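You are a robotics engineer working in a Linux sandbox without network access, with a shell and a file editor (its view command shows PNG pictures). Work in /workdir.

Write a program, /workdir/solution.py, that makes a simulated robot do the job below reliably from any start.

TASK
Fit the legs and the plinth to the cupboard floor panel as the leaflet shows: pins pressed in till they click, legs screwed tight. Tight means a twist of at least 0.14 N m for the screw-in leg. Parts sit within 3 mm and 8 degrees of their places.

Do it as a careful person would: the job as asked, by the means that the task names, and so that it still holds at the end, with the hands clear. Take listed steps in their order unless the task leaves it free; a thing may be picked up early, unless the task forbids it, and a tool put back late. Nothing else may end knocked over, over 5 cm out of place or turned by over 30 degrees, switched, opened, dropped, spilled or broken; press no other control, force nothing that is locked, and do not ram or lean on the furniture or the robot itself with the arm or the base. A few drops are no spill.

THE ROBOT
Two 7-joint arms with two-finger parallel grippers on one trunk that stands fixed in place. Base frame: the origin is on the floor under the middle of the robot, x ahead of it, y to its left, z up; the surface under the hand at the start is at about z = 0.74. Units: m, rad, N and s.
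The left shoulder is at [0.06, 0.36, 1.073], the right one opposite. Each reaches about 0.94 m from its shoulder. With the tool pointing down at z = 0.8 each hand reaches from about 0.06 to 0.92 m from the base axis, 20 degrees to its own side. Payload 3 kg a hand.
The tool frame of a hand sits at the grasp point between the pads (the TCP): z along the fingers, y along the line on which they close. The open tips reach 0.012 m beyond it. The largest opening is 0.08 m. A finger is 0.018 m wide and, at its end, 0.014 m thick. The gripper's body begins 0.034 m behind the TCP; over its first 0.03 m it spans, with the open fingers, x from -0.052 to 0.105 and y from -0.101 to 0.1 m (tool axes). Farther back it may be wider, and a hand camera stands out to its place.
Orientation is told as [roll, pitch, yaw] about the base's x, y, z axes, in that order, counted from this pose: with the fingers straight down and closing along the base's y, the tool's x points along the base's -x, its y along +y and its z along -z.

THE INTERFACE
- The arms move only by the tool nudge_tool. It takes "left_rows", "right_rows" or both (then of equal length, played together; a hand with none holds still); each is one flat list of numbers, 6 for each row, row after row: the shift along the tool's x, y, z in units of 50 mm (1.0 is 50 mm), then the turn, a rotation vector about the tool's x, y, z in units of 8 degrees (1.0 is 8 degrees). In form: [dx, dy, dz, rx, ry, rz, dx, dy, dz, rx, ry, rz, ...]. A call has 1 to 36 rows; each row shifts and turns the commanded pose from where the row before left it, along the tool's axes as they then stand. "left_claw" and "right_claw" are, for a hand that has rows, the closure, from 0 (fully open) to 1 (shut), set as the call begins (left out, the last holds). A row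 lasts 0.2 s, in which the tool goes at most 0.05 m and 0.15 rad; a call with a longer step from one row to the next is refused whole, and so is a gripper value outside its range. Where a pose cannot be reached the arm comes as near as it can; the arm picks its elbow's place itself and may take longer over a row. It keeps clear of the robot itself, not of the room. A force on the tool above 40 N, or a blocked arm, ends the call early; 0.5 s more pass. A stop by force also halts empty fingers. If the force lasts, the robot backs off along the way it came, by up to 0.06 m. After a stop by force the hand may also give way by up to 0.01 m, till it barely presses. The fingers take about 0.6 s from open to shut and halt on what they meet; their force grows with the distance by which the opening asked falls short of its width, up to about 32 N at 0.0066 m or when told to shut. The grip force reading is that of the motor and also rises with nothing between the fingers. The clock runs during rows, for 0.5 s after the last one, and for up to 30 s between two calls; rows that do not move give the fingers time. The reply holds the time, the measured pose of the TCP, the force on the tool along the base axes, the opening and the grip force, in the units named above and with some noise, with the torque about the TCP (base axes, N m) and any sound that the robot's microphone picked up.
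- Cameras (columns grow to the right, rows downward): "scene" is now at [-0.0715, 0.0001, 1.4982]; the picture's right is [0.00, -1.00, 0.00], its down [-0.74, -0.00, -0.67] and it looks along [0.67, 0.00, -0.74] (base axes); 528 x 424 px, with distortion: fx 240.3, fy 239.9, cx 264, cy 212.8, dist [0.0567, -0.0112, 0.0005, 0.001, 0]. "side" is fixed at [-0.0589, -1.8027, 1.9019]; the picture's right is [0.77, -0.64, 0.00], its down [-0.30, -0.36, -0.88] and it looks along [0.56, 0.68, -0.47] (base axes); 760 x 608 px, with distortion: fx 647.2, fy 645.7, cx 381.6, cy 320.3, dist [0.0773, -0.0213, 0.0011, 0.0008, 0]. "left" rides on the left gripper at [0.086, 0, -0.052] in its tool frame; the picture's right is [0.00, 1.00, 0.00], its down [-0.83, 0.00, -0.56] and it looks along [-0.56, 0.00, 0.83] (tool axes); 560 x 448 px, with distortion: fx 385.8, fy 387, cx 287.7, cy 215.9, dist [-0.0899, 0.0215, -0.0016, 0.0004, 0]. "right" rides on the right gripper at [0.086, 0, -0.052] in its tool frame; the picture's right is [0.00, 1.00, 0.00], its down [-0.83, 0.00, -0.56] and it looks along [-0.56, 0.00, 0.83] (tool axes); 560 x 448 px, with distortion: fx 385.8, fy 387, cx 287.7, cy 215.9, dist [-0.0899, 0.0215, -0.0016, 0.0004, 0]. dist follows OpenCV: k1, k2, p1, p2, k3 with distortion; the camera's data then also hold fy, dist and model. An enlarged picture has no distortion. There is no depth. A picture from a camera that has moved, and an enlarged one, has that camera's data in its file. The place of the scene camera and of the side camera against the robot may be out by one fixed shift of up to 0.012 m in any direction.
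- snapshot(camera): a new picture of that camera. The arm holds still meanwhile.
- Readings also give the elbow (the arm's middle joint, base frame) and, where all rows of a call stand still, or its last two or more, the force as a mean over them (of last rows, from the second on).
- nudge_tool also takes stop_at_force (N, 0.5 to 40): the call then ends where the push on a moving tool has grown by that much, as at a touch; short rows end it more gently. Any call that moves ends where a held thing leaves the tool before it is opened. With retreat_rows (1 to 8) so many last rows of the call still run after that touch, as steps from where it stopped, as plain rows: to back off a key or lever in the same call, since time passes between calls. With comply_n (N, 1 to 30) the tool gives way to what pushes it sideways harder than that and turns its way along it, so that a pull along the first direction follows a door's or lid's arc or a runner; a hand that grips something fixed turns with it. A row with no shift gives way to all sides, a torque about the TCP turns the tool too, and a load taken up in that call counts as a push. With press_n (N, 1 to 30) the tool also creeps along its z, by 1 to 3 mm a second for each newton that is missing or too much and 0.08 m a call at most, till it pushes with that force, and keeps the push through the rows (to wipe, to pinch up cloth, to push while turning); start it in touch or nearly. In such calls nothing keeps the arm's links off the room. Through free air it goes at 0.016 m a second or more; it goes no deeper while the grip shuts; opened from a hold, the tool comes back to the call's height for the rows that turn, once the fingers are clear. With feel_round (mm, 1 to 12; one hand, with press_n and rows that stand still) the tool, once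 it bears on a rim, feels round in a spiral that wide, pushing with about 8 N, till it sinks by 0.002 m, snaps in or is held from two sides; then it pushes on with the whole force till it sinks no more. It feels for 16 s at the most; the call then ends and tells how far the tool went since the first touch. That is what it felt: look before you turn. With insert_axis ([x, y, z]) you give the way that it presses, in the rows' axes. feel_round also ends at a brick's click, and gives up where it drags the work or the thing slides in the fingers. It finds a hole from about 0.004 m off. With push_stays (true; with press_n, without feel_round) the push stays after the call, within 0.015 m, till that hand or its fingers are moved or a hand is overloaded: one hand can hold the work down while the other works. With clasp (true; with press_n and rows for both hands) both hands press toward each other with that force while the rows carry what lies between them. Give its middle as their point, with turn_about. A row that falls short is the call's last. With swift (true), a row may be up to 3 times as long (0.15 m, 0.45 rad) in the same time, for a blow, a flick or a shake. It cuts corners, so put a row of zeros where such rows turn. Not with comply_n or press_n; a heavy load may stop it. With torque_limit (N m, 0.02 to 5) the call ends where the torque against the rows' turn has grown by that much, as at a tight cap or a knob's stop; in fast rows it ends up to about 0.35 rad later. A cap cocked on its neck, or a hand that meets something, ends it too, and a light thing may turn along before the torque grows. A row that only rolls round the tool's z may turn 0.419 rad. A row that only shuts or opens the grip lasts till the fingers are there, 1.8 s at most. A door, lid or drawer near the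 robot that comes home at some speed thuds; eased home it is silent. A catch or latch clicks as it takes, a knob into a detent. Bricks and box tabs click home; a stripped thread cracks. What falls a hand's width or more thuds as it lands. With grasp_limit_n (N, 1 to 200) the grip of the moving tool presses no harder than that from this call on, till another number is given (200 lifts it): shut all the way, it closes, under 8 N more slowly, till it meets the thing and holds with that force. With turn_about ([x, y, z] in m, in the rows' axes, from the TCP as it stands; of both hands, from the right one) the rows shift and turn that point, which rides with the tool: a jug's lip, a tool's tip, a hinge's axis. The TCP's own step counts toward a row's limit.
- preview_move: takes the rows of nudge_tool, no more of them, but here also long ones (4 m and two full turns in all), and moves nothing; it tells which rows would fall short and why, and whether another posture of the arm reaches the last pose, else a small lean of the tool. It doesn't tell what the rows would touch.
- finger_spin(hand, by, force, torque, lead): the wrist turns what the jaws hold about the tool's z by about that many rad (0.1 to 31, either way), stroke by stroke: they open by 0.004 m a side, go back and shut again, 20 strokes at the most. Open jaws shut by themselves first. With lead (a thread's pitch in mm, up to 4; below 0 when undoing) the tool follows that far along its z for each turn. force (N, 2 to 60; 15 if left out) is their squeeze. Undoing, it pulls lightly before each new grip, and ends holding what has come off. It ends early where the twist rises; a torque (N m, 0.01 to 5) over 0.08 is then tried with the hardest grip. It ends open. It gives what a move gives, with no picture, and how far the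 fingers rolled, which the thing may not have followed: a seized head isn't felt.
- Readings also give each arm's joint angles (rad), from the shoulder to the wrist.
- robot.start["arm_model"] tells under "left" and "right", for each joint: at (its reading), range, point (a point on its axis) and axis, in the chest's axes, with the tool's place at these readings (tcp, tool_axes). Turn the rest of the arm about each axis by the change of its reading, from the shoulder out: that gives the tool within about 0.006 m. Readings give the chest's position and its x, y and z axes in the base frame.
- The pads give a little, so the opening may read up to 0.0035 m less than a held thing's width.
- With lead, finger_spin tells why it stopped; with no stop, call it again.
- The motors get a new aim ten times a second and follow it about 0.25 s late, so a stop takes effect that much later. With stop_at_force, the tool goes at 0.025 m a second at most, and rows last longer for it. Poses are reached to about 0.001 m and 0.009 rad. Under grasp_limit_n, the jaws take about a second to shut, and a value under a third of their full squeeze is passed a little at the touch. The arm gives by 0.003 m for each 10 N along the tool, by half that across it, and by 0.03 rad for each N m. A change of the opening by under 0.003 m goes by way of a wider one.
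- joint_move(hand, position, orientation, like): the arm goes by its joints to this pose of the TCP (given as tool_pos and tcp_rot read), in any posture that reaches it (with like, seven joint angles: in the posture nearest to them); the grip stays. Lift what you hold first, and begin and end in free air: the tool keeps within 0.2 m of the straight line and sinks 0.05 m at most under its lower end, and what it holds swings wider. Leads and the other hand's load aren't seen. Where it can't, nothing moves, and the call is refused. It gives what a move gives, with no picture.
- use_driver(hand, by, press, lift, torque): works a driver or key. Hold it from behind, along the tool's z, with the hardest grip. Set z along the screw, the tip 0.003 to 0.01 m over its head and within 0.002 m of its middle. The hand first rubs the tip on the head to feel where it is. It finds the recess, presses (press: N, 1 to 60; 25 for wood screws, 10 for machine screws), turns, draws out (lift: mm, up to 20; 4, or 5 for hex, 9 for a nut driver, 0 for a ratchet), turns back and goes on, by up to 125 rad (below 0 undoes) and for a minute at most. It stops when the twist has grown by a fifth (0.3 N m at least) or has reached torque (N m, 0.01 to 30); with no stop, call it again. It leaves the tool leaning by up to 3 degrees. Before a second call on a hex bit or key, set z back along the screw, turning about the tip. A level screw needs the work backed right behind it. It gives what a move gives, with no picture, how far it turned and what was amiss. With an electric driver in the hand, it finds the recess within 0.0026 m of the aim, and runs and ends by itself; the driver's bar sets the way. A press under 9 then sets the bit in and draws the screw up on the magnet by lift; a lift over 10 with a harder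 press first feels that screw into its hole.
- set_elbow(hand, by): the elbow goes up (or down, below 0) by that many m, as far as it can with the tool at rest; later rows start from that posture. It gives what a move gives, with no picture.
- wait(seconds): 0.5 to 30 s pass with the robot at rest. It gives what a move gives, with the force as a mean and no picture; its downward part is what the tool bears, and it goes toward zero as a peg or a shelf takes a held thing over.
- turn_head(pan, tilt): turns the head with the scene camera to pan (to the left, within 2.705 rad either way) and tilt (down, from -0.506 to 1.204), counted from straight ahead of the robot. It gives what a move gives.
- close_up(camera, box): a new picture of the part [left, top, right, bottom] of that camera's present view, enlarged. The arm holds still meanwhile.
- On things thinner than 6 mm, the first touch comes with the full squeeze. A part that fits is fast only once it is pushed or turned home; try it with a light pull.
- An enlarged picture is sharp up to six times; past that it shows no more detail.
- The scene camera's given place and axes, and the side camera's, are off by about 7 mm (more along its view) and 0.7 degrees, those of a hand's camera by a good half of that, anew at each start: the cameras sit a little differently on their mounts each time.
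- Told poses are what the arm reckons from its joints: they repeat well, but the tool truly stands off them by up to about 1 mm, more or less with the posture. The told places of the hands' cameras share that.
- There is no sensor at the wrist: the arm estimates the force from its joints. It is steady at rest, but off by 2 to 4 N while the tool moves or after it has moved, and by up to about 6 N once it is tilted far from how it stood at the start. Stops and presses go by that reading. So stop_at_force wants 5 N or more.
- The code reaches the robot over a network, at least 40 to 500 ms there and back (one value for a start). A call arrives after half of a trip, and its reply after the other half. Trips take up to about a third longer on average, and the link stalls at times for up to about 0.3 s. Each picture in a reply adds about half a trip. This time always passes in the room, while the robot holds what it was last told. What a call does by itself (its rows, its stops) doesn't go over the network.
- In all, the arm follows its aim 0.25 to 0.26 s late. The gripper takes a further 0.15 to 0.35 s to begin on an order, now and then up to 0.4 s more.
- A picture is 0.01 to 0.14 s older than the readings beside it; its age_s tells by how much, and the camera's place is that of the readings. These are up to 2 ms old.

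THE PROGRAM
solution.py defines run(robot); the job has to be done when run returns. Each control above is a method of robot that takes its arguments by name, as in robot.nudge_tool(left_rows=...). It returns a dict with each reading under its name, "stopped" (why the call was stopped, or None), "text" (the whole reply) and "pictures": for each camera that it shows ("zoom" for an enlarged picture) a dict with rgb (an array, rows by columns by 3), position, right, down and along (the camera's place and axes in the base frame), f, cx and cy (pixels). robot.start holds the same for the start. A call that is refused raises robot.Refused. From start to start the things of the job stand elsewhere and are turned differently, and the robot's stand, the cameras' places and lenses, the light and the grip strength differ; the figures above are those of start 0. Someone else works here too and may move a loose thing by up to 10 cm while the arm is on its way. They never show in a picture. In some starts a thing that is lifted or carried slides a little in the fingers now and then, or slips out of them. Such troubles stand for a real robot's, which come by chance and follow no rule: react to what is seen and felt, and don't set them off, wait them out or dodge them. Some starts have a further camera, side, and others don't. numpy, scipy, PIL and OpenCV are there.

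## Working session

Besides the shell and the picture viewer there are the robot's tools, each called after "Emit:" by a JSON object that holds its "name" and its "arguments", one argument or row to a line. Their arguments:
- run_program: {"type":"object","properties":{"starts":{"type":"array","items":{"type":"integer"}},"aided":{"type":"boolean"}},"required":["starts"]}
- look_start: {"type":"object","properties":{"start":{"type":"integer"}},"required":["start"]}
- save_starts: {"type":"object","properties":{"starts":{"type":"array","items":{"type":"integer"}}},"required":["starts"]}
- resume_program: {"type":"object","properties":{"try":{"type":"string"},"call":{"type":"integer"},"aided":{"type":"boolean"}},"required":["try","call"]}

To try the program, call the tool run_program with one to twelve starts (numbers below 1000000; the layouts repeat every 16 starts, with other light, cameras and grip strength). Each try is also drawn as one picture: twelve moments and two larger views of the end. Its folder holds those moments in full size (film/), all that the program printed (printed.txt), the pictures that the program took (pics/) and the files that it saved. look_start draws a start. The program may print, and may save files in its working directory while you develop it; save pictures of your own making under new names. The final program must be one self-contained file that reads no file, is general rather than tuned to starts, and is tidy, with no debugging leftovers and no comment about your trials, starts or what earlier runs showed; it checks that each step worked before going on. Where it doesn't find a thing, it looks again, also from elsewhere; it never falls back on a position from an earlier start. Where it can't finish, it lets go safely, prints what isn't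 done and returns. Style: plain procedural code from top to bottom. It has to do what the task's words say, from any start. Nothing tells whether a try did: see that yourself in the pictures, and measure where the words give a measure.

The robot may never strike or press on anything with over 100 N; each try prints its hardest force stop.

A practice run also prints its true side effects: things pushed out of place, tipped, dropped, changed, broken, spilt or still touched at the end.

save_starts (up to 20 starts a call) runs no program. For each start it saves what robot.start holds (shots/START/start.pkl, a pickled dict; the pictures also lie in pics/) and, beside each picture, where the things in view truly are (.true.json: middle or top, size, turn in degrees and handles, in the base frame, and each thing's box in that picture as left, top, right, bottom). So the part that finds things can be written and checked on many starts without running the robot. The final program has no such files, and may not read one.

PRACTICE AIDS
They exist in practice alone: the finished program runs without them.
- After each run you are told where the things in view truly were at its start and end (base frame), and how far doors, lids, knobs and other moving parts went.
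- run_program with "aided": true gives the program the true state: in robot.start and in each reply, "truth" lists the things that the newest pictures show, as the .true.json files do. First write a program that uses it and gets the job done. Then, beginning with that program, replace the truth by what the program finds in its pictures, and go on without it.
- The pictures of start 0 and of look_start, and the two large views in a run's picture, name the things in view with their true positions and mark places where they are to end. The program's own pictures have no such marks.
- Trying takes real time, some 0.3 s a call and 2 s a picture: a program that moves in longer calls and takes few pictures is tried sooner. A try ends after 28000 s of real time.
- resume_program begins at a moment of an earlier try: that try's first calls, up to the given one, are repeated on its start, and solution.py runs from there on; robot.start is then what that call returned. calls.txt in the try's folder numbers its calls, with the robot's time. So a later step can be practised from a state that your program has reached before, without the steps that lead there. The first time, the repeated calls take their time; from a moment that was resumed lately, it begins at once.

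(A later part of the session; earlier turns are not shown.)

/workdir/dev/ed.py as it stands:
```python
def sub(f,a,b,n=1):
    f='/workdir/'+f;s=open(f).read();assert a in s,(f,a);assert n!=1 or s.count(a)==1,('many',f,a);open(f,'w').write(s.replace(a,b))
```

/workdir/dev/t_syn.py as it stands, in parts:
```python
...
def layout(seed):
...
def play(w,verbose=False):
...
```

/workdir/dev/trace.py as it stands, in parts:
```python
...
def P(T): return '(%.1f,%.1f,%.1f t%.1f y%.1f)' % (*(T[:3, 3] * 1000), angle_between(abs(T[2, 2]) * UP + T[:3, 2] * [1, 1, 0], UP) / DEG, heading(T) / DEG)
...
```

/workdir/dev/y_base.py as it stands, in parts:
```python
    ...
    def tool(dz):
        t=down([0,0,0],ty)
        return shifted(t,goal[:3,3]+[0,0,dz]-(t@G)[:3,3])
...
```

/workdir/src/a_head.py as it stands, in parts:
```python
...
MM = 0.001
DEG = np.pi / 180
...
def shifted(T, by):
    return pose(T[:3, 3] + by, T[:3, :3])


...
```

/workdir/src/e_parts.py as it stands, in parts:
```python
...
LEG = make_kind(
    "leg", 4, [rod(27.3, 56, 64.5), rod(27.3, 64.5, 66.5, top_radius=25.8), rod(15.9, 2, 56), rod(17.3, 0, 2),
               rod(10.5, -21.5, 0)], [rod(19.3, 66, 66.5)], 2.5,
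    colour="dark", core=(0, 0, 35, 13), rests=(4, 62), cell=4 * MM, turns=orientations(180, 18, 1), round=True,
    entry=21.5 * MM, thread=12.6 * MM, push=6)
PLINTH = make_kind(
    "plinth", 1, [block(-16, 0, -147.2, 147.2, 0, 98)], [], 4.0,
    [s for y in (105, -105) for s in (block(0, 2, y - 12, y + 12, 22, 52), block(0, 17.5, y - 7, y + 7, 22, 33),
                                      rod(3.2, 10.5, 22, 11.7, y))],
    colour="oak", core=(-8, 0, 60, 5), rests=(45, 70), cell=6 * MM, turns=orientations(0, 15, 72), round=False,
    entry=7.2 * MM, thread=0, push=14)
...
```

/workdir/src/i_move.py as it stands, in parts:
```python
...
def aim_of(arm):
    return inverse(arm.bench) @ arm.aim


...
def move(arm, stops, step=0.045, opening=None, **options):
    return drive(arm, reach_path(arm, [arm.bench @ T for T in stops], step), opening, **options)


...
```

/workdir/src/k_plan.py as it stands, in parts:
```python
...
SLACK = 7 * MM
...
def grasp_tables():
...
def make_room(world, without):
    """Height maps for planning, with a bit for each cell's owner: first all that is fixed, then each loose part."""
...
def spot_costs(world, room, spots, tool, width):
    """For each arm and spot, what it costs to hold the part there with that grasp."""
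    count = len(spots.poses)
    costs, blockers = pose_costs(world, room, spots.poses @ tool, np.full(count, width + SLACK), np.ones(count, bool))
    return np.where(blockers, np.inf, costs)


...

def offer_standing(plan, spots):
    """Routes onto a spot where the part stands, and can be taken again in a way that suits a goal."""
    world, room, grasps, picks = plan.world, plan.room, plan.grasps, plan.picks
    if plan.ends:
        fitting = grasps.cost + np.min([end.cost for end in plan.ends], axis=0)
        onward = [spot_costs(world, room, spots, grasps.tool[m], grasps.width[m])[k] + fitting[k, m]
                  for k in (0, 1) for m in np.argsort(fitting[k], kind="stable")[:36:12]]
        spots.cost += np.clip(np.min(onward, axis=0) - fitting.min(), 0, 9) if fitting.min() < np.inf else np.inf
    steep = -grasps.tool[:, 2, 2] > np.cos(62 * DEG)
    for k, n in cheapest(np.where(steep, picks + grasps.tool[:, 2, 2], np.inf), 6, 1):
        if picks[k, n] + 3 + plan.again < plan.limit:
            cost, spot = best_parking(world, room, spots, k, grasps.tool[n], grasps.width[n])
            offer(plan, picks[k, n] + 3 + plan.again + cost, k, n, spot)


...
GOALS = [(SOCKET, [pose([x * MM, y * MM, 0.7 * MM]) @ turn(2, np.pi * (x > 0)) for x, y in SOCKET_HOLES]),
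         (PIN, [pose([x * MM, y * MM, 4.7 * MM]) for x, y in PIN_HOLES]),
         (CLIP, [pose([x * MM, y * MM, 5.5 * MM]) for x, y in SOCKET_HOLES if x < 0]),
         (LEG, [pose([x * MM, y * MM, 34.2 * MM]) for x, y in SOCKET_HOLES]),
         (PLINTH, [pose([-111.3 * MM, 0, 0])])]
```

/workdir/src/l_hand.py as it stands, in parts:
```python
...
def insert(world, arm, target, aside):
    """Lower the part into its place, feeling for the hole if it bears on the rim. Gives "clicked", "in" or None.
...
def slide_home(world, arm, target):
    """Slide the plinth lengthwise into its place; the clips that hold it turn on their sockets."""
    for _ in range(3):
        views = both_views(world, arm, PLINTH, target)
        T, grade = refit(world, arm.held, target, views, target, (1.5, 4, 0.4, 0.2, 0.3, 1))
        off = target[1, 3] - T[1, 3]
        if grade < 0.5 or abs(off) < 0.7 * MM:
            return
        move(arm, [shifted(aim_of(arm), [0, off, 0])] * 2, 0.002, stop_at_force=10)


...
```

```bash
cd /workdir; sed -n 68,108p src/k_plan.py; cat dev/t_next.py; cat dev/t_far.py; cat dev/t_syn.py
```

```text
def make_room(world, without):
    """Height maps for planning, with a bit for each cell's owner: first all that is fixed, then each loose part."""
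    others = [t for t in world.things if t is not without]
    loose, bare = [t for t in others if not t.fitted], Record(ground=np.full_like(world.ground, TABLE))
    fixed = heights_with(world, [t for t in others if t.fitted] + world.ghosts)
    margins = [(10 if t.kind is PLINTH else 2) * CELL for t in loose]
    layers = np.array([widened(fixed, CELL)] + [widened(heights_with(bare, [t]), m) for t, m in zip(loose, margins)])
    heights = layers.max(axis=0)
    return Record(loose=loose, fixed=fixed, heights=heights, roomy=widened(heights, 3 * CELL),
                  owner=(1 << layers.argmax(axis=0)).astype(np.int32))


def crowding(room, points):
    """For each cloud of points: a cost for its closeness to things, and the bits of the loose parts in its way."""
    index, level = cells(points), points[..., 2] - 1.2 * MM
    met = np.bitwise_or.reduce(room.owner.take(index) * (room.heights.take(index) > level), axis=1)
    cost = (room.roomy.take(index) > level).any(axis=1) + 5 * (met & 1)
    return np.where((room.fixed.take(index) > level).any(axis=1), np.inf, cost), met >> 1


def hand_points(tools, openings):
    """The hand's surface at many poses, and a little way back from them."""
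    tools = tools.astype(np.float32)
    parts = [(FINGER_CLOUD, 0.5), (FINGER_CLOUD * MIRROR, -0.5), (BODY_CLOUD, 0)]
    points = np.hstack([cloud.astype(np.float32) @ tools[:, :3, :3].transpose(0, 2, 1)
                        + (tools[:, :3, 3] + side * openings[:, None].astype(np.float32) * tools[:, :3, 1])[:, None]
                        for cloud, side in parts])
    return np.hstack([points, points[:, ::3] - np.float32(STANDOFF) * tools[:, None, :3, 2]])


def pose_costs(world, room, tools, openings, wanted):
    """For each arm and each of the wanted tool poses: what it costs to stand there, and the loose parts in the way."""
    costs, blockers = np.full((2, len(tools)), np.inf), np.zeros((2, len(tools)), np.int32)
    lean = np.arccos(np.clip(-tools[:, 2, 2], -1, 1))
    chosen = np.flatnonzero(wanted & (lean < 62 * DEG))
    if len(chosen):
        cost, blockers[:, chosen] = crowding(room, hand_points(tools[chosen], openings[chosen]))
        chosen, cost = chosen[cost < np.inf], cost[cost < np.inf]
    for k, arm in enumerate(world.arms if len(chosen) else []):
        across = (2 * k - 1) * carry(arm.bench, tools[chosen, :3, 3])[:, 1]
import sys; sys.path.insert(0,'/workdir/dev'); args=sys.argv[1:]; sys.argv=sys.argv[:1]
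import t_refit; from t_refit import *
g=vars(t_refit)
w=U2(open('/workdir/runs/%s.pkl'%args[0],'rb')).load(); w.grasps=grasp_tables()
_nr=g['next_route']
def nr(world,things,goals,blocked=()):
    if blocked: b=blocked[-1];print('   blocked',b.thing.kind.name,P(b.thing.pose),'->',P(b.target),'c%.1f'%b.cost,b.arm.hand,[P(s[1]) for s in b.stands],[(t.kind.name,P(t.pose)) for t in b.blockers])
    return _nr(world,things,goals,blocked)
g['next_route']=nr
for n in range(int(args[1]) if len(args)>1 else 3):
    due=[(k,open_goals(w,gs)) for k,gs in GOALS if open_goals(w,gs)]
    if not due: print('done'); break
    kind,goals=due[0]; r=nr(w,[t for t in w.things if t.kind is kind and not t.fitted],goals)
    if not r: print('STUCK'); break
    G=w.grasps[r.thing.kind.name]
    print(r.thing.kind.name,P(r.thing.pose),r.arm.hand,'c%.1f'%r.cost,'tool',P(r.start@G.approach[r.grasp]),'HAND'*(r.meeting is not None),'PARK'*(r.goal is None),'->',P(r.target))
    r.thing.pose=r.target; r.thing.spots.append(centre_of(r.thing))
    if r.goal is not None: r.thing.fitted=True; r.thing.goal=r.goal
import sys; sys.path.insert(0,'/workdir/dev'); args=sys.argv[1:]; sys.argv=sys.argv[:1]
from t_refit import *
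w=U2(open('/workdir/runs/%s.pkl'%args[0],'rb')).load(); w.grasps=grasp_tables()
kind={k.name:k for k in KINDS}[args[1]]
print('bench',P(w.arms[0].bench))
for t in w.things:
    if not t.fitted: print(t.kind.name,P(t.pose),end='; ')
print()
thing=max([t for t in w.things if t.kind is kind and not t.fitted],key=lambda t:t.pose[0,3])
G=w.grasps[kind.name]; room=make_room(w,thing); start=settled(thing); tools=start@G.approach
lean=np.arccos(np.clip(-tools[:,2,2],-1,1)); ok=np.flatnonzero((G.cost<np.inf)&(lean<75*DEG))
c,b=crowding(room,hand_points(tools[ok],G.opening[ok]))
for k,arm in enumerate(w.arms):
    e,f=postures(arm,tools[ok]); J=solve_joints(arm,arm.bench@tools[ok])[0]
    cl=(f[...,2]-widened(room.fixed,10*MM).take(cells(f))).min(axis=1); cl2,met=crowding(room,f-np.float32(8*MM*UP))
    seen=set()
    for i in np.argsort(-e):
        z=tools[ok[i],:3,2]; key=(round(lean[ok[i]]/DEG/5),round(np.arctan2(z[1],z[0])/DEG/10))
        if e[i]>-0.2 and (c[i]<np.inf or len(args)>2) and key not in seen and len(seen)<16:
            seen.add(key); print(arm.hand,'lean %.0f az %.0f head %.0f w%.0f'%(lean[ok[i]]/DEG,np.arctan2(z[1],z[0])/DEG,heading(tools[ok[i]])/DEG,G.width[ok[i]]*1000),'ease %.2f clear %.0f'%(e[i],cl[i]*1000),c[i],[t.kind.name for t in named(room,b[i])],cl2[i],[t.kind.name for t in named(room,met[i])],np.array2string(J[i],precision=2))
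if len(args)>2:
    arm=w.arms[args[2]=='right']; e,f=postures(arm,tools[ok])
    for i in np.argsort(-e)[:24]:
        p=hand_points(tools[ok[i:i+1]],G.opening[ok[i:i+1]])[0]; d=room.fixed.take(cells(p))-p[:,2]+1.2*MM; k=d.argmax()
        print(P(tools[ok[i]]),'w%.0f ease %.2f depth %.1f at'%(G.width[ok[i]]*1000,e[i],d[k]*1000),p[k]*1000,'tool',carry(inverse(tools[ok[i]]),p[k])*1000)
    x=MAP_POINTS[:,0,0]
    for y in range(-100,360,50): h=w.ground[:,int((y*MM-MAP_CORNER[1])/CELL)]; print(y,'%.0f'%(x[(h>-17*MM)&(x>0.2)][0]*1000),end='; ')
import sys; sys.path.insert(0,'/workdir/dev'); args=sys.argv[1:]; sys.argv=sys.argv[:1]
from t_refit import *
import copy
F=pickle.load(open('/workdir/dev/w/first_states.pkl','rb'))
W={k:U2(open(f,'rb')).load() for k,f in F.items()}
GR=grasp_tables()
def layout(seed):
    r=np.random.default_rng(seed); w=U2(open(F[int(r.integers(16))],'rb')).load(); w.grasps=GR
    things=[]; ground=w.ground
    for kind in (PLINTH,SOCKET,LEG,CLIP,PIN):
        pool=[t for v in W.values() for t in v.things if t.kind is kind]
        while sum(t.kind is kind for t in things)<kind.count:
            T=pool[r.integers(len(pool))].pose.copy(); c=carry(T,kind.middle)
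            pts=carry(T,kind.skin); free=shape_gap(JIG,pts).min()>3*MM and pts[:,2].min()<-15*MM
            if free and kind is not PLINTH:
                T=pose(c+np.r_[r.uniform(-.025,.025,2),0])@turn(2,r.uniform(0,7))@pose(-c)@T
                pts=carry(T,kind.skin); c=carry(T,kind.middle)
                if shape_gap(JIG,pts).min()<3*MM or c[0]>0.258 or c[0]<-0.205 or c[1]>0.368 or c[1]<-0.407 or (ground.take(cells(pts))>pts[:,2]+2*MM).any(): continue
            b=carry(w.arms[0].bench,c)
            if np.hypot(b[0]-0.06,abs(b[1])-0.36)>0.888: continue
            if any(np.linalg.norm((centre_of(t)-c)[:2])<55*MM or shape_gap(t.kind,carry(inverse(t.pose),pts)).min()<8*MM for t in things): continue
            things.append(Record(kind=kind,pose=T,fitted=False,spots=[],grade=1))
    w.things=things; return w
def play(w,verbose=False):
    out=[];n=0
    while True:
        due=[(k,open_goals(w,gs)) for k,gs in GOALS if open_goals(w,gs)]
        if not due: return 'ok',n,out
        n+=1
        if n>45: return 'LOOP',n,out
        kind,goals=due[0]; r=next_route(w,[t for t in w.things if t.kind is kind and not t.fitted],goals)
        if not r:
            out.append('| '+' '.join(P(t.pose) for t in w.things if t.kind is kind and not t.fitted)); return 'STUCK '+kind.name,n,out
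        t=r.thing;p=t.pose[:3,3]*1000
        if r.goal is None or r.meeting is not None or r.cost>4 or verbose:
            out.append('%s(%d,%d t%d)%s c%.0f%s%s'%(t.kind.name[:3],p[0],p[1],angle_between(t.pose[:3,2],UP)/DEG,r.arm.hand[0].upper(),r.cost,'H' if r.meeting is not None else '','>(%d,%d)'%(*(r.target[:2,3]*1000),) if r.goal is None else ''))
        t.pose=r.target;t.spots.append(centre_of(t))
        if r.goal is not None: t.fitted=True;t.goal=r.goal
if __name__=='__main__':
  for seed in range(int(args[0]),int(args[1])):
    w=layout(seed);t0=time.time();res,n,out=play(w)
    if res!='ok':
        with open('/workdir/dev/w/syn%d.pkl'%seed,'wb') as f: STATE.world=w; Pk(f).dump(w)
    print(seed,res,n,'b(%d,%d)'%(*(w.arms[0].bench[:2,3]*1000),),'%.0fs'%(time.time()-t0),' '.join(out[-14:]) if res!='ok' or n>21 else '',flush=True)
```

```bash
cd /workdir/dev; export OMP_NUM_THREADS=1 OPENBLAS_NUM_THREADS=1; timeout 200 python t_far.py ../dev/w/syn119 pin right 2>&1 | cut -c1-260 | tail -50
```

```text
left lean 33 az -1 head 109 w14 ease 0.33 clear 35 inf [] 0.0 [] [ 0.59  1.24 -0.06  1.05 -0.61  0.42 -0.09]
left lean 61 az -52 head -94 w8 ease 0.33 clear 58 inf [] 0.0 [] [0.44 1.22 0.14 1.09 2.06 0.33 0.33]
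left lean 51 az 8 head -75 w14 ease 0.33 clear -4 inf [] 0.0 [] [ 0.64  1.25 -0.1   1.05 -1.32  0.5  -2.64]
left lean 45 az -73 head 126 w8 ease 0.33 clear 58 inf [] 0.0 [] [ 0.44  1.24  0.07  1.05  1.11  0.56 -1.48]
left lean 31 az -46 head 111 w14 ease 0.32 clear 48 inf [] 0.0 [] [ 0.53  1.26  0.03  1.04  0.34  0.34 -0.92]
left lean 61 az 10 head -77 w14 ease 0.32 clear -13 inf ['leg'] inf [] [ 0.66  1.27 -0.09  1.04 -1.58  0.63 -2.44]
left lean 71 az 11 head -78 w14 ease 0.31 clear -28 inf ['leg', 'leg', 'leg'] inf [] [ 0.69  1.3  -0.08  1.03 -1.78  0.78 -2.32]
left lean 64 az -7 head -90 w14 ease 0.30 clear 17 inf [] 0.0 [] [ 0.64  1.27 -0.14  1.02 -1.99  0.4  -2.08]
left lean 64 az -47 head -104 w8 ease 0.29 clear 62 inf [] 0.0 [] [ 0.42  1.23  0.19  1.07  2.29  0.29 -0.08]
right lean 57 az 64 head 140 w14 ease 0.54 clear 116 inf ['leg'] 0.0 [] [ 0.16  1.06  0.17  1.39  1.58  0.58 -0.31]
right lean 49 az 69 head 137 w14 ease 0.54 clear 107 inf ['leg'] 0.0 [] [0.17 1.06 0.17 1.37 1.27 0.56 0.06]
right lean 35 az -32 head -75 w14 ease 0.54 clear 69 inf [] 0.0 [] [ 0.39  1.07  0.06  1.3  -1.    0.66 -0.74]
right lean 65 az 60 head 143 w14 ease 0.54 clear 104 inf ['leg'] 0.0 [] [ 0.15  1.07  0.16  1.42  1.84  0.67 -0.62]
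right lean 41 az -22 head -80 w14 ease 0.53 clear 57 inf [] 1.0 ['leg'] [ 0.38  1.04  0.03  1.38 -1.28  0.53 -0.41]
right lean 42 az 76 head 133 w14 ease 0.53 clear 128 inf ['leg'] 0.0 [] [0.18 1.08 0.15 1.32 0.98 0.62 0.41]
right lean 64 az -7 head -90 w14 ease 0.53 clear 43 inf [] 1.0 ['leg'] [ 0.39  1.05  0.04  1.43 -2.22  0.63  0.7 ]
right lean 10 az 30 head -64 w14 ease 0.52 clear 135 inf [] 0.0 [] [ 0.29  1.08  0.1   1.24 -0.09  0.65 -1.64]
right lean 62 az -26 head -101 w14 ease 0.52 clear 31 inf [] 1.0 [] [ 0.46  1.08  0.05  1.37 -1.76  0.84  0.25]
right lean 57 az -31 head -96 w14 ease 0.52 clear 38 inf [] 0.0 [] [ 0.45  1.09  0.05  1.33 -1.56  0.82 -0.03]
right lean 73 az 58 head 145 w14 ease 0.52 clear 71 inf ['leg'] 1.0 ['leg'] [ 0.13  1.09  0.15  1.44  2.02  0.81 -0.87]
right lean 69 az -22 head -104 w14 ease 0.52 clear 22 inf [] 1.0 ['leg'] [ 0.46  1.09  0.06  1.4  -1.93  0.91  0.51]
right lean 56 az -10 head -87 w14 ease 0.52 clear 51 inf [] 1.0 ['leg'] [ 0.39  1.03  0.02  1.42 -1.95  0.52  0.38]
right lean 17 az -29 head -66 w14 ease 0.51 clear 107 inf [] 0.0 [] [ 0.34  1.09  0.08  1.23 -0.49  0.69 -1.27]
right lean 52 az -37 head -90 w14 ease 0.50 clear 45 inf [] 0.0 [] [ 0.46  1.11  0.06  1.27 -1.36  0.85 -0.32]
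right lean 25 az 66 head 122 w14 ease 0.49 clear 119 inf [] 0.0 [] [0.24 1.05 0.13 1.35 0.46 0.49 0.97]
(190.9,-218.8,-4.5 t56.6 y140.4) w14 ease 0.54 depth 66.8 at [ 122.  -275.4  -67.6] tool [  -4.8 -104.   -33. ]
(192.0,-218.3,-3.3 t48.9 y136.9) w14 ease 0.54 depth 53.3 at [ 121.  -285.3  -54.1] tool [ -14.4 -104.   -33. ]
(191.4,-217.7,-5.3 t56.6 y140.4) w14 ease 0.54 depth 67.6 at [ 122.5 -274.3  -68.4] tool [  -4.8 -104.   -33. ]
(189.5,-206.7,-1.4 t35.0 y-74.6) w14 ease 0.54 depth 20.2 at [  80.3 -219.2  -21. ] tool [-24. 104. -33.]
(192.4,-217.2,-4.3 t48.9 y136.9) w14 ease 0.54 depth 54.3 at [ 121.4 -284.3  -55.1] tool [ -14.4 -104.   -33. ]
(190.0,-219.2,-5.9 t64.7 y143.1) w14 ease 0.54 depth 77.4 at [ 117.1 -259.1  -78.2] tool [  14.4 -104.   -33. ]
(190.3,-207.1,-2.7 t35.0 y-74.6) w14 ease 0.54 depth 21.4 at [  81.  -219.7  -22.2] tool [-24. 104. -33.]
(192.2,-216.2,-6.4 t56.6 y140.4) w14 ease 0.53 depth 68.7 at [ 123.3 -272.8  -69.5] tool [  -4.8 -104.   -33. ]
(190.6,-218.1,-6.6 t64.7 y143.1) w14 ease 0.53 depth 78.0 at [ 117.8 -257.9  -78.8] tool [  14.4 -104.   -33. ]
(192.9,-215.8,-5.6 t48.9 y136.9) w14 ease 0.53 depth 55.6 at [ 122.  -282.9  -56.4] tool [ -14.4 -104.   -33. ]
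(188.1,-207.3,-2.2 t40.9 y-79.5) w14 ease 0.53 depth 38.6 at [  83.3 -217.5  -39.4] tool [-24. 104. -33.]
(191.2,-207.7,-4.3 t35.0 y-74.6) w14 ease 0.53 depth 23.1 at [  81.9 -220.3  -23.9] tool [-24. 104. -33.]
(189.0,-207.7,-3.3 t40.9 y-79.5) w14 ease 0.53 depth 39.7 at [  84.2 -217.8  -40.5] tool [-24. 104. -33.]
(190.2,-208.2,-4.8 t40.9 y-79.5) w14 ease 0.53 depth 41.2 at [  85.4 -218.3  -42. ] tool [-24. 104. -33.]
(193.2,-217.6,-2.3 t41.9 y132.7) w14 ease 0.53 depth 185.5 at [ 275.7 -219.    58.7] tool [-24.   94.1 -33. ]
(193.2,-217.6,-2.3 t41.9 y-47.3) w14 ease 0.53 depth 185.5 at [ 275.7 -219.    58.7] tool [ 24.  -94.1 -33. ]
(191.5,-216.5,-7.4 t64.7 y143.1) w14 ease 0.53 depth 78.8 at [ 118.7 -256.4  -79.6] tool [  14.4 -104.   -33. ]
(191.8,-208.8,-6.7 t40.9 y-79.5) w14 ease 0.53 depth 43.1 at [  86.9 -218.9  -43.9] tool [-24. 104. -33.]
(193.1,-214.3,-7.8 t56.6 y140.4) w14 ease 0.53 depth 66.9 at [ 117.2 -265.2  -67.7] tool [   4.8 -104.   -33. ]
(190.2,-209.6,-8.4 t64.0 y-90.0) w14 ease 0.53 depth 89.0 at [ 113.8 -205.   -89.8] tool [-24. 104. -33.]
(193.6,-214.1,-7.2 t48.9 y136.9) w14 ease 0.53 depth 172.3 at [ 272.4 -217.4   71.9] tool [-24. 104. -33.]
(193.4,-211.2,0.5 t10.0 y-63.5) w14 ease 0.52 depth 196.9 at [ 273.4 -198.7   47.3] tool [ 24.  -84.2 -33. ]
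(188.0,-209.3,-7.3 t64.0 y-90.0) w14 ease 0.52 depth 87.9 at [ 111.5 -204.7  -88.7] tool [-24. 104. -33.]
(185.9,-205.7,-5.5 t62.5 y-100.8) w14 ease 0.52 depth 79.8 at [ 103.4 -200.9  -80.6] tool [-24. 104. -33.]
-100 273; -50 291; 0 288; 50 284; 100 280; 150 278; 200 274; 250 270; 300 270; 350 354; 
```

```bash
cd /workdir/dev; export OMP_NUM_THREADS=1 OPENBLAS_NUM_THREADS=1; timeout 200 python t_far.py ../dev/w/syn120 plinth left 2>&1 | cut -c1-220 | head -48; tail -n +46 w/syn_c.txt | cut -c1-400
```

```text
bench (641.2,29.8,759.0 t0.1 y0.0)
plinth (180.8,80.0,-17.2 t0.0 y180.0); 
left lean 15 az -0 head 90 w16 ease 0.60 clear 90 inf [] 0.0 [] [ 0.28  0.94  0.07  1.32 -0.23  0.64 -1.09]
left lean 18 az -34 head 87 w16 ease 0.53 clear 85 inf [] 0.0 [] [ 0.25  0.93  0.09  1.38  0.05  0.53 -1.34]
left lean 18 az 34 head 93 w16 ease 0.51 clear 104 inf [] 0.0 [] [ 0.32  0.98  0.06  1.23 -0.43  0.79 -0.91]
left lean 25 az -55 head -95 w16 ease 0.47 clear 80 inf [] 0.0 [] [0.22 0.92 0.11 1.4  0.38 0.51 1.49]
left lean 13 az -52 head 89 w16 ease 0.45 clear 102 inf [] 0.0 [] [ 0.24  1.01  0.09  1.17  0.08  0.78 -1.35]
left lean 21 az -69 head -93 w16 ease 0.38 clear 109 inf [] 0.0 [] [0.21 1.   0.1  1.21 0.33 0.73 1.58]
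left lean 25 az 55 head 95 w16 ease 0.38 clear 104 inf [] 0.0 [] [ 0.37  1.05  0.06  1.1  -0.58  0.98 -0.81]
left lean 8 az -0 head 90 w16 ease 0.37 clear 107 inf [] 0.0 [] [ 0.28  1.04  0.08  1.09 -0.14  0.88 -1.17]
left lean 13 az 52 head 91 w16 ease 0.25 clear 116 inf [] 0.0 [] [ 0.32  1.11  0.07  0.97 -0.32  1.02 -1.05]
left lean 20 az -90 head -90 w16 ease 0.15 clear 120 inf [] 0.0 [] [0.2  1.17 0.1  0.87 0.29 1.04 1.67]
left lean 21 az 69 head 93 w16 ease 0.04 clear 117 inf [] 0.0 [] [ 0.37  1.22  0.06  0.76 -0.46  1.22 -0.98]
left lean 10 az -90 head -90 w16 ease 0.03 clear 123 inf [] 0.0 [] [0.24 1.22 0.09 0.75 0.1  1.12 1.8 ]
(165.4,80.0,70.8 t15.0 y90.0) w16 ease 0.60 depth 26.1 at [56.4 84.8 75.8] tool [   4.8 -104.   -33. ]
(165.4,80.0,70.8 t18.0 y87.4) w16 ease 0.53 depth 28.6 at [ 57.7 109.4  71.3] tool [  24. -104.  -33.]
(165.4,80.0,70.8 t18.0 y92.6) w16 ease 0.51 depth 25.8 at [56.4 79.  76.1] tool [   4.8 -104.   -33. ]
(165.4,80.0,70.8 t24.8 y-95.4) w16 ease 0.47 depth 34.0 at [ 59.1 113.8  65.9] tool [-24. 104. -33.]
(176.3,80.0,72.0 t12.8 y88.6) w16 ease 0.45 depth 14.9 at [ 79.2 109.4  87. ] tool [ 24.  -94.1 -33. ]
(176.3,80.0,72.0 t21.5 y-92.9) w16 ease 0.38 depth 20.4 at [ 79.9 113.8  81.5] tool [-24.   94.1 -33. ]
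(165.4,80.0,70.8 t24.8 y95.4) w16 ease 0.38 depth 23.3 at [55.7 82.2 78.6] tool [  14.4 -104.   -33. ]
(176.3,80.0,72.0 t8.0 y90.0) w16 ease 0.37 depth 11.6 at [68.7 84.8 90.3] tool [   4.8 -104.   -33. ]
(176.3,80.0,72.0 t12.8 y91.4) w16 ease 0.25 depth 9.3 at [68.7 79.  90.6] tool [   4.8 -104.   -33. ]
(176.3,80.0,72.0 t12.8 y-91.4) w16 ease 0.17 depth 14.9 at [ 79.2 109.4  87. ] tool [-24.   94.1 -33. ]
(165.4,80.0,70.8 t18.0 y-92.6) w16 ease 0.16 depth 28.6 at [ 57.7 109.4  71.3] tool [-24. 104. -33.]
(188.8,80.0,71.8 t20.0 y-90.0) w16 ease 0.15 depth 7.3 at [ 84.8 113.8  94.6] tool [-24. 104. -33.]
(176.3,80.0,72.0 t21.5 y92.9) w16 ease 0.04 depth 8.7 at [68.3 82.2 93.2] tool [  14.4 -104.   -33. ]
(188.8,80.0,71.8 t10.0 y-90.0) w16 ease 0.03 depth 1.8 at [ 84.8 109.4 100.1] tool [-24. 104. -33.]
(188.8,80.0,71.8 t10.0 y90.0) w16 ease 0.03 depth 1.8 at [ 84.8 109.4 100.1] tool [  24. -104.  -33.]
(176.3,80.0,72.0 t8.0 y-90.0) w16 ease -0.01 depth 11.6 at [68.7 84.8 90.3] tool [ -4.8 104.  -33. ]
(165.4,80.0,70.8 t15.0 y-90.0) w16 ease -0.10 depth 26.1 at [56.4 84.8 75.8] tool [ -4.8 104.  -33. ]
(176.3,80.0,72.0 t12.8 y-88.6) w16 ease -0.14 depth 9.3 at [68.7 79.  90.6] tool [ -4.8 104.  -33. ]
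(165.4,80.0,70.8 t18.0 y-87.4) w16 ease -0.27 depth 25.8 at [56.4 79.  76.1] tool [ -4.8 104.  -33. ]
(188.8,80.0,71.8 t0.0 y-90.0) w16 ease -1.00 depth -2.9 at [ 84.8 104.  104.8] tool [-24. 104. -33.]
(201.2,80.0,72.0 t8.0 y90.0) w16 ease -1.00 depth -69.9 at [164.7  71.   65.1] tool [ -9.  -35.2  12. ]
(201.2,80.0,72.0 t8.0 y-90.0) w16 ease -1.00 depth -69.9 at [164.7  71.   65.1] tool [ 9.  35.2 12. ]
(188.8,80.0,71.8 t0.0 y90.0) w16 ease -1.00 depth -2.9 at [ 84.8 104.  104.8] tool [  24. -104.  -33.]
(212.1,80.0,70.8 t18.0 y-92.6) w16 ease -1.00 depth -61.1 at [259.3  73.2  44.3] tool [  9.  -52.5  12. ]
-100 273; -50 321; 0 322; 50 322; 100 322; 150 324; 200 325; 250 327; 300 327; 350 328; 
145 ok 18 b(540,-69) 55s 
```

```bash
cd /workdir; ls runs | tail -3; cat dev/trace.py | head -90; grep -h -i "setback" runs/02[3-8]*/printed.txt | sed 's/^[ 0-9.]*//' | sort | uniq -c | sort -rn
```

```text
028_start58
028_start60
028_start61


# ================================================================ development tracing
import pickle, time, os, io, traceback
np.set_printoptions(precision=1, suppress=True, linewidth=220)
OUT = open('log.txt', 'w'); STATE = Record(calls=0, world=None, robot=None, t0=time.time(), pics=0, step=0, last=None)
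os.makedirs('dbg', exist_ok=True)
def say(*a): print(*a, file=OUT, flush=True)
def P(T): return '(%.1f,%.1f,%.1f t%.1f y%.1f)' % (*(T[:3, 3] * 1000), angle_between(abs(T[2, 2]) * UP + T[:3, 2] * [1, 1, 0], UP) / DEG, heading(T) / DEG)
def D(A, B): return str(pose_step(inverse(A) @ B) / np.repeat([MM, DEG], 3))
def JT(arm, r, hand):
    q = np.array(r[hand + '_joint angles']); u = solve_joints(arm, told_tool(r, hand)[None])[0][0]; f = forearms(arm, np.array([q, u]))
    return 'J%s low %.0f/%.0f' % (np.array2string(q, precision=2), *(f[..., 2].min(axis=1) * 1000))
class Proxy:
    def __init__(s, robot): s.r = robot; s.start = robot.start; s.Refused = robot.Refused
    def __getattr__(s, name):
        def call(**kw):
            r = getattr(s.r, name)(**kw); STATE.calls += 1; STATE.last = r
            if name == 'close_up': return r
            hand = kw.get('hand') or ('left' if 'left_rows' in kw else 'right')
            odd = [l[:200] for l in r['text'].split('\n') if l and not l.startswith(('left_', 'right_', 'chest', 'head ', 'time', 'truth', 'left joints', 'right joints'))]
            opts = {k.replace(hand + '_', ''): (len(v) // 6 if 'rows' in k else round(v, 2) if isinstance(v, float) else v) for k, v in kw.items() if k not in ('hand', 'insert_axis')}
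            w = STATE.world; arm = w and w.arms[hand == 'right']
            where = P(inverse(arm.bench) @ told_tool(r, hand)) if arm else ''
            say('    #%d %.0fs' % (STATE.calls, r['time']), hand[0], name[:6], ' '.join('%s=%s' % kv for kv in opts.items()), where, 'F', np.array(r[hand + '_wrist_force']), 'o%.1f' % (r[hand + '_opening'] * 1000), ' | '.join(odd), JT(arm, r, hand) if arm and (name != 'nudge_tool' and name != 'wait' or 'reach' in r['text'] or told_tool(r, hand)[2, 2] > -0.9) else '')
            return r
        return call
class Pk(pickle.Pickler):
    def persistent_id(s, o):
        if isinstance(o, Proxy): return 'robot'
        if isinstance(o, Record) and any(o is k for k in KINDS): return o.name
        for i, g in enumerate(g for _, gs in GOALS for g in gs):
            if o is g: return str(i)
        if isinstance(o, dict) and STATE.world and o is STATE.world.grasps: return 'grasps'
class Uk(pickle.Unpickler):
    def persistent_load(s, n): return [g for _, gs in GOALS for g in gs][int(n)] if n.isdigit() else STATE.robot if n == 'robot' else grasp_tables() if n == 'grasps' else {k.name: k for k in KINDS}[n]
def draw(v, items, name):
    im = (255 * (v.rgb[..., ::-1] / 255.) ** (1 / 1.4)).astype(np.uint8)
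    for n, (shape, T) in enumerate(items):
        p, w = visible_edges(shape, (inverse(T) @ v.camera)[:3, 3])
        for u in project(v, carry(T, p)):
            if 0 <= u[0] < im.shape[1] - 2 and 0 <= u[1] < im.shape[0] - 2: im[int(u[1] + .5):int(u[1] + 2.5), int(u[0] + .5):int(u[0] + 2.5)] = [(0, 255, 255), (255, 0, 255)][n]
    cv2.imwrite('dbg/%s.jpg' % name, im)
def wrap(name, before=None, after=None):
    f = globals()[name]
    def g(*a, **k):
        if before: before(*a, **k)
        r = f(*a, **k)
        if after: after(r, *a, **k)
        return r
    globals()[name] = g
def a_refit(r, world, thing, T, views, frame, spreads, *x):
    if thing.fitted and T is not thing.pose and mismatch(thing.kind, T, thing.pose)[1] > 0.01: return
    say('  refit', thing.kind.name, 'grade %.2f' % r[1], P(r[0]), 'moved', pose_step(inverse(frame) @ r[0] @ inverse(T) @ frame) / np.repeat([MM, DEG], 3))
    for i, v in list(enumerate(views))[-2:]:
        if not hasattr(v, 'tag'): v.tag = '%03d_%s%d' % (STATE.calls, thing.kind.name, i)
        if r[1] > getattr(v, 'best', -9) or thing is not v.arm.held: v.best = r[1]; draw(v, [(thing.kind, r[0])], v.tag)
    if r[1] < 0.6:
        with open('dbg/%03d_refit.pkl' % STATE.calls, 'wb') as f: Pk(f).dump((world, thing, T, [Record(**{**vars(v), 'tones': None}) for v in views], frame, spreads))
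wrap('refit', None, a_refit)
def a_route(r, world, things, goals, spare=()):
    if len(spare): return
    if r is None: return say('ROUTE none', [(t.kind.name, P(t.pose)) for t in things])
    G = world.grasps[r.thing.kind.name]
    say('ROUTE', r.thing.kind.name, P(r.thing.pose), r.arm.hand, 'c%.1f' % r.cost, 'tool', P(r.start @ G.approach[r.grasp]), 'mis%d w%d' % (angle_between(-G.tool[r.grasp][:3, 2], UP) / DEG, G.width[r.grasp] * 1000), 'HAND' * (r.meeting is not None), 'PARK' * (r.goal is None), '->', P(r.target), 'real %.0f cpu %.0f' % (time.time() - STATE.t0, time.process_time()))
wrap('next_route', None, a_route)
def b_adv(world, kind, goals):
    with open('dbg/state%03d.pkl' % STATE.calls, 'wb') as f: Pk(f).dump(world)
    say('STATE', STATE.calls)
wrap('advance', b_adv)
wrap('find_bench', lambda w: setattr(STATE, 'world', w))
wrap('calibrate', None, lambda r, arm, v: say('CAL', arm.hand, round(r, 2), pose_step(arm.mount) * 1000, P(arm.bench)))
wrap('take_stock', None, lambda r, w, *a: say('STOCK', r, ' '.join('%s%s%.2f' % (t.kind.name[:2], P(t.pose), t.grade) for t in w.things if not t.fitted and not hasattr(t, 'told') and not setattr(t, 'told', 1))))
wrap('forget', lambda w, t, *a, **k: say('FORGET', t.kind.name, P(t.pose)))
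wrap('measure_grip', None, lambda r, w, arm, *a, **k: say('  grip', pose_step(arm.grip @ DOWNWARD)[:3] * 1000, 'axis', arm.grip[:3, 2] * 100))
wrap('line_up', None, lambda r, w, arm, T: say('  lineup mouth', P(r[0]), 'seat', P(r[1])))
wrap('insert', None, lambda r, w, arm, T, a: say('INSERT', r))
wrap('press', None, lambda r, arm, *a, **k: arm.held and say('  held at', P(arm.held.pose)))
wrap('seated', None, lambda r, kind, T, goal: say('SEATED', r, kind.name, D(goal, T)))
wrap('unwind', lambda arm: say('UNWIND', arm.hand, arm.joints))
def a_screw(r, world, arm, target):
    say('SCREWED', r)
    if not r or not os.path.exists('/workdir/dev/twist') or hasattr(STATE, 'twisted'): return
    STATE.twisted = 1
    tq = lambda r: np.array(r[arm.hand + '_wrist_torque'])[2]
    stay(arm, 3, 0); r = take_readings(arm, arm.robot.wait(seconds=1)); say('TWIST before %.3f' % tq(r), P(tool_of(arm)))
    t0 = tq(r)
    for k in range(12):
        r = follow(arm, [arm.aim @ turn(2, 0.25 * DEG)] * 3); say('TWIST %d %.3f' % (k, tq(r) - t0), P(tool_of(arm)), 'aim', P(aim_of(arm)))
        if abs(tq(r) - t0) > 0.2: break
      5 Setback: a clip isn't where it was
      4 Setback: the left hand got no hold of a clip
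      4 Setback: a socket has slipped out of the left hand
      4 Setback: a leg isn't where it was
      4 Setback: a leg has slipped out of the right hand
      3 Setback: the left hand was stopped on its way: stopped in row 1 (left hand): the held thing left the tool; the commanded pose is now the measured one
      3 Setback: something has been moved
      2 Setback: a socket isn't where it was
      2 Setback: a socket has turned out of its place
      2 Setback: a clip has slipped out of the left hand
      1 Setback: the right hand got no hold of a pin
      1 Setback: the left hand doesn't see the leg that it is to take
      1 Setback: a plinth has slipped out of the left hand
      1 Setback: a pin doesn't go into its place
```

```bash
cd /workdir; cat src/j_survey.py; cat dev/ov.sh dev/lg.sh
```

```text
# ---------------------------------------------------------------- keeping track of the parts

def find_bench(world):
    """Look for the panel on the table in front of the robot; it gives the bench frame."""
    for x, y in ((0.6, 0.05), (0.6, 0.25), (0.6, -0.15), (0.45, 0.05), (0.72, 0.05)):
        for arm in world.arms:
            arm.bench = pose([x, y, 0.74 - TABLE])
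        for view in look(world, world.arms[:1], np.zeros(3), 0.42, -100 * DEG, 0):
            T, fit = locate_panel(view, 0.0)
            if fit > 0.6:
                for arm in world.arms:
                    arm.bench = arm.bench @ T
                return
    raise Setback("the panel isn't to be seen")


def survey(world, twist=0):
    """Views of the whole bench; each hand takes the panel and its own side, from all round."""
    views = []
    for arm, side in zip(world.arms, (1, -1)):
        stations = [(0, 40 * side, 420, -100 * side, 0)]
        stations += [(-40 * side, 0, 310, yaw, 34) for yaw in (-160, -90, 0, 90)[::side]]
        stations += [(-130, 0, 330, 0, 0) if side > 0 else (210, 0, 330, -160, 0)]
        stations += [(150, 260 * side, 330, yaw, 22) for yaw in (-150, -30, 90)]
        stations += [(-100, 260 * side, 330, yaw, 22) for yaw in (90, -30, -150)]
        for x, y, distance, yaw, lean in stations:
            views += look(world, [arm], np.array([x, y, 0]) * MM, distance * MM, yaw * DEG + twist, lean * DEG)
    return views


def missing(world, kind):
    return kind.count - sum(t.kind is kind for t in world.things)


def take_stock(world, views, area=WORK_AREA):
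    """Add the missing parts that these views show. Tells whether all are known now."""
    for kinds in ([PLINTH], [LEG, SOCKET], [CLIP], [PIN]):
        found = find_parts(world, kinds, views, area) if views and any(missing(world, k) for k in kinds) else []
        for kind in kinds:
            world.things += [t for t in found if t.kind is kind][:missing(world, kind)]
    world.ghosts = [g for g in world.ghosts if missing(world, g.kind) and not any(
        t.kind is g.kind and np.linalg.norm(centre_of(t) - centre_of(g)) < t.kind.radius for t in world.things)]
    return not any(missing(world, kind) for kind in KINDS)


def forget(world, thing, dropped=False):
    """Strike a part off the list, and note where to look for it; till it is found, the hands keep off its old place."""
    world.things = [t for t in world.things if t is not thing]
    world.ghosts += [] if dropped else [thing]
    world.trails.append(thing)


def believed(world, thing):
    """Whether the part has been missed at its place before and was found there all the same: it just shows badly."""
    return any(np.linalg.norm(centre_of(thing) - place) < 4 * MM for place in world.missed)


def review(world, views):
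    """Forget the loose parts that near views should show, but don't."""
    for thing in [t for t in world.things if not t.fitted and all(t is not arm.held for arm in world.arms)]:
        place, others = centre_of(thing), [t for t in world.things if t is not thing]
        near = [v for v in views if np.linalg.norm(v.camera[:3, 3] - place) < 0.4]
        windows = windows_on(place, max(1.6 * thing.kind.radius, 40 * MM), thing.kind.colour, near, others)
        alike, shown = likeness(thing.kind, thing.pose, windows) if windows else (0, 0)
        if shown > 0.5 and alike < 0.3 and not believed(world, thing):
            world.missed.append(place)
            forget(world, thing)


def search(world):
    """Look from several sides for the parts that have been lost sight of."""
    while world.trails:
        place, views = np.clip(centre_of(world.trails[0]), WORK_AREA.lo, WORK_AREA.hi) * [1, 1, 0], []
        reach = 0.12 + world.trails[0].kind.radius
        area = Record(lo=np.maximum(place - reach, WORK_AREA.lo), hi=np.minimum(place + reach, WORK_AREA.hi))
        for ways in (((-150, 22), (-30, 22), (90, 22)), ((30, 34), (-90, 5), (150, 34))):
            for yaw, lean in ways:
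                views += look(world, world.arms, place, 0.15 + reach, yaw * DEG, lean * DEG)
            review(world, views)
            if take_stock(world, views, area):
                world.trails = []
                return
        world.trails = [t for t in world.trails[1:] if missing(world, t.kind)]


def refit(world, thing, T, views, frame, spreads, reaches=(4, 2.5, 1.5, 1, 0.7)):
    """The part's pose in fresh views, near where it is thought to be, and a grade for how well it shows there."""
    kind, viewers = thing.kind, [v.arm for v in views]
    others = [t for t in world.things if t is not thing]
    others += [Record(kind=hand_shape(a.opening), pose=tool_of(a)) for a in world.arms
               if not a.resting and any(a is not viewer for viewer in viewers)]
    screens = screens_near(others, carry(T, kind.middle), kind.radius) + [(JIG, np.eye(4))]
    T, edges = fit_pose(kind, T, views, reaches, screens, firmness(T, frame, spreads))
    windows = windows_on(carry(T, kind.middle), max(1.6 * kind.radius, 30 * MM), kind.colour, views[-1:], others)
    alike, shown = likeness(kind, T, windows) if windows else (0, 0)
    weight = min(shown / 0.3, 1)
    return T, max((edges + weight * alike) / (1 + weight), 0 if kind is PIN else edges - 0.12)


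def best_fit(fits, favour):
    """The pose with the best grade; the first is the expected one, and is favoured by that much."""
    return max([(fits[0][0], fits[0][1] + favour)] + fits[1:], key=lambda fit: fit[1])


def confirm(world, thing, T, views):
    """Note the part's exact pose from fresh views; if it isn't there, it has to be looked for."""
    spreads = (3, 3, 0.7, 0.5, 0.5, 5) if T[2, 2] > 0.999 else (3, 3, 1.5, 2, 2, 5)
    T, grade = refit(world, thing, T, views, pose(carry(T, thing.kind.middle)), spreads)
    if grade < (0.4 if believed(world, thing) else 0.5):
        world.missed.append(centre_of(thing))
        forget(world, thing)
        raise Setback("a %s isn't where it was" % thing.kind.name)
    thing.pose = T
    return T


#!/bin/sh
# ov.sh run : short overview, only what is out of the ordinary
for d in /workdir/runs/$1*; do echo "== $(basename $d)"; python - $d/log.txt <<'P'
import sys,re
out=[];call=0
for l in open(sys.argv[1]):
    l=l.rstrip()
    m=re.match(r'    #(\d+)',l)
    if m:
        call=m.group(1)
        if re.search('thud|crack|left the|no longer|leant|out of reach|passed its limit',l): out.append('[%s %s]'%(call,l.split('|')[-1][-60:]))
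        if 'feel_round' in l: out.append('feel')
        continue
    if l.startswith('ROUTE none'): out.append('NOROUTE')
    elif l.startswith('ROUTE'): out.append('%s:%s%s%s'%(call,l.split()[1][:3],'H'*('HAND' in l),'P'*('PARK' in l)))
    elif l.startswith('INSERT None'): out.append('miss')
    elif l.startswith('SETBACK'): out.append('<%s %s>'%(call,l[8:70]))
    elif l.startswith('STOCK') and 'False' in l: out.append('STOCK-False')
    elif l.startswith(('END','CRASH')): out.append(l)
    elif l.startswith('UNWIND'): out.append('unwind')
    elif l.startswith('SEATED False'): out.append(l)
print(' '.join(out))
P
done
#!/bin/sh
# lg.sh run from to : log lines between two call numbers
awk -v a=$2 -v b=$3 '/^    #/{n=substr($1,2)+0} /^STATE/{n=$2+1} n>=a&&n<=b' /workdir/runs/$1/log.txt | sed -e 's/stops so far: [0-9]*, the hardest at [0-9]* N//; s/the [a-z]* tool went since the first touch/went/; s/nudge_ //; s/stop_at_force/saf/; s/stopped in row \([0-9]*\) ([a-z]* hand): the force on the tool changed.*/STOP row \1/; s/^    #/#/; s/  */ /g' | cut -c1-${4:-200}
```

```bash
cd /workdir; cp -r src dev/src_028; cat > /tmp/e.py <<'E'
import sys; sys.path.insert(0,'/workdir/dev')
from ed import sub
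sub('src/l_hand.py','''    """Slide the plinth lengthwise into its place; the clips that hold it turn on their sockets."""''',
'''    """Slide the plinth into its very place; the clips that hold it have play, and turn on their sockets."""''')
sub('src/l_hand.py','''        off = target[1, 3] - T[1, 3]
        if grade < 0.5 or abs(off) < 0.7 * MM:
            return
        move(arm, [shifted(aim_of(arm), [0, off, 0])] * 2, 0.002, stop_at_force=10)
''','''        off = (target[:3, 3] - T[:3, 3]) * [1, 1, 0]
        if grade < 0.5 or np.linalg.norm(off) < 0.6 * MM:
            return
        move(arm, [shifted(aim_of(arm), off)] * 2, 0.002, stop_at_force=10)
''')
sub('src/k_plan.py','''def offer_standing(plan, spots):''','''def cut_off(world, grasps, spots):
    """For each spot: whether the legs, once they stand, keep the hands from taking the part there."""
    legs = [Record(kind=kind, pose=goal, fitted=True) for kind, goals in GOALS if kind is LEG for goal in goals]
    room = make_room(Record(ground=world.ground, things=legs, ghosts=[]), None)
    return np.all([spot_costs(world, room, spots, grasps.approach[m], grasps.opening[m] - SLACK) == np.inf
                   for m in np.flatnonzero(grasps.cost < 3.5)[::3]], axis=(0, 1))


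def offer_standing(plan, spots):''')
sub('src/k_plan.py','''    steep = -grasps.tool[:, 2, 2] > np.cos(62 * DEG)
''','''    elif plan.thing.kind is PLINTH:
        spots.cost += 40 * cut_off(world, grasps, spots)
    steep = -grasps.tool[:, 2, 2] > np.cos(62 * DEG)
''')
E
python /tmp/e.py; ./build.sh; cd dev; cat t_refit.py | head -20; export OMP_NUM_THREADS=1 OPENBLAS_NUM_THREADS=1; cat > /tmp/q.py <<'E'
import sys; sys.path.insert(0,'/workdir/dev'); sys.argv=sys.argv[:1]
from t_refit import *
G=grasp_tables()['plinth']
for m in np.flatnonzero(G.cost<3.5)[::3]:
    T=G.approach[m]; print(m,'%.1f'%G.cost[m],P(T),np.round(T[:3,2],2))
E
python /tmp/q.py; tail -n +47 w/syn_c.txt | cut -c1-400
```

```text
2186 solution.py
import sys,glob,os
os.chdir('/tmp')
src=''.join(open(f).read() for f in sorted(glob.glob('/workdir/src/*.py')))
exec(src); exec(open('/workdir/dev/trace.py').read().split('def wrap(')[0])
GT=None
class U2(Uk):
    def persistent_load(s,n): return None if n in('robot','grasps') else Uk.persistent_load(s,n)
    def load(s):
        w=Uk.load(s)
        for t in getattr(w,'things',[]): vars(t).setdefault('spots',[centre_of(t)]*getattr(t,'moves',0))
        return w
def load(f):
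    world,thing,T,views,frame,spreads=U2(open(f,'rb')).load()
    for v in views: v.tones=cv2.GaussianBlur(v.rgb.astype(np.float32),(0,0),0.8)
    return world,thing,T,views,frame,spreads
if __name__=='__main__':
  _l=likeness; _f=fit_pose; got={}
  def likeness(*a): got['l']=_l(*a); return got['l']
  def fit_pose(*a): r=_f(*a); got['e']=r[1]; return r
  for run in sys.argv[1:]:
9 0.2 (-8.0,0.0,89.0 t10.0 y-90.0) [ 0.   0.2 -1. ]
63 1.8 (-20.5,0.0,89.2 t12.8 y88.6) [ 0.1 -0.2 -1. ]
117 3.2 (-31.3,0.0,88.0 t18.0 y-87.4) [ 0.2  0.2 -0.9]
171 3.2 (15.3,0.0,88.0 t18.0 y92.6) [-0.2 -0.2 -0.9]
225 1.6 (-20.5,0.0,89.2 t8.0 y-90.0) [ 0.1  0.  -1. ]
279 1.6 (4.5,0.0,89.2 t8.0 y90.0) [-0.1 -0.  -1. ]
333 3.0 (15.3,0.0,88.0 t15.0 y-90.0) [-0.3  0.  -1. ]
387 0.2 (-8.0,0.0,89.0 t10.0 y90.0) [ 0.   0.2 -1. ]
441 1.8 (4.5,0.0,89.2 t12.8 y-88.6) [-0.1 -0.2 -1. ]
495 3.2 (-31.3,0.0,88.0 t18.0 y92.6) [ 0.2  0.2 -0.9]
549 0.4 (-8.0,0.0,89.0 t20.0 y-90.0) [-0.  -0.3 -0.9]
603 2.0 (-20.5,0.0,89.2 t21.5 y92.9) [ 0.1  0.3 -0.9]
657 3.4 (-31.3,0.0,88.0 t24.8 y-95.4) [ 0.2 -0.3 -0.9]
711 3.4 (15.3,0.0,88.0 t24.8 y84.6) [-0.2  0.3 -0.9]
146 ok 18 b(592,30) 62s 
147 ok 17 b(591,29) 46s 
```

```bash
cd /workdir; kill 12240; sed -i 's/for m in np.flatnonzero(grasps.cost < 3.5)\[::3\]\], axis=(0, 1))/for m in np.flatnonzero(grasps.cost < 2)], axis=(0, 1))/' src/k_plan.py; ./build.sh; cd dev; export OMP_NUM_THREADS=1 OPENBLAS_NUM_THREADS=1; cat > /tmp/q.py <<'E'
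import sys; sys.path.insert(0,'/workdir/dev'); a=sys.argv[1:]; sys.argv=sys.argv[:1]
import t_syn; from t_syn import *
import t_refit
f=t_refit.cut_off
def g(w,G,s):
    t0=time.time(); r=f(w,G,s); print('  cut_off',r.sum(),len(r),'%.1fs'%(time.time()-t0),'best cut:',r[:5]); return r
t_refit.cut_off=g
for seed in map(int,a):
    w=layout(seed); print(seed,*play(w))
E
timeout 500 python /tmp/q.py 120 118
```

```text
2186 solution.py
  cut_off 0 30 0.8s best cut: [False False False False False]
  cut_off 46 129 1.7s best cut: [ True  True  True  True  True]
120 ok 21 ['leg(-76,-166 t75)R c10>(79,-340)', 'leg(-131,-304 t0)R c5>(20,-339)', 'pin(171,-192 t1)R c8>(40,-40)', 'pli(154,0 t0)L c9>(-40,240)', 'pin(245,-75 t0)R c9>(80,-220)', 'pli(-40,240 t0)L c12>(199,60)', 'leg(79,-340 t75)R c5H', 'pli(199,60 t0)L c5']
  cut_off 2 46 0.9s best cut: [False False False False False]
  cut_off 19 102 1.4s best cut: [ True  True  True  True  True]
118 ok 21 ['leg(-41,-218 t0)R c6>(80,-239)', 'leg(-76,-166 t75)R c6H>(60,259)', 'pli(154,0 t0)L c11>(159,199)', 'pin(208,-101 t0)L c5', 'pin(201,-199 t1)R c6>(140,-140)', 'pli(159,199 t0)L c30>(140,-240)', 'cli(227,168 t0)L c5>(140,171)']
```

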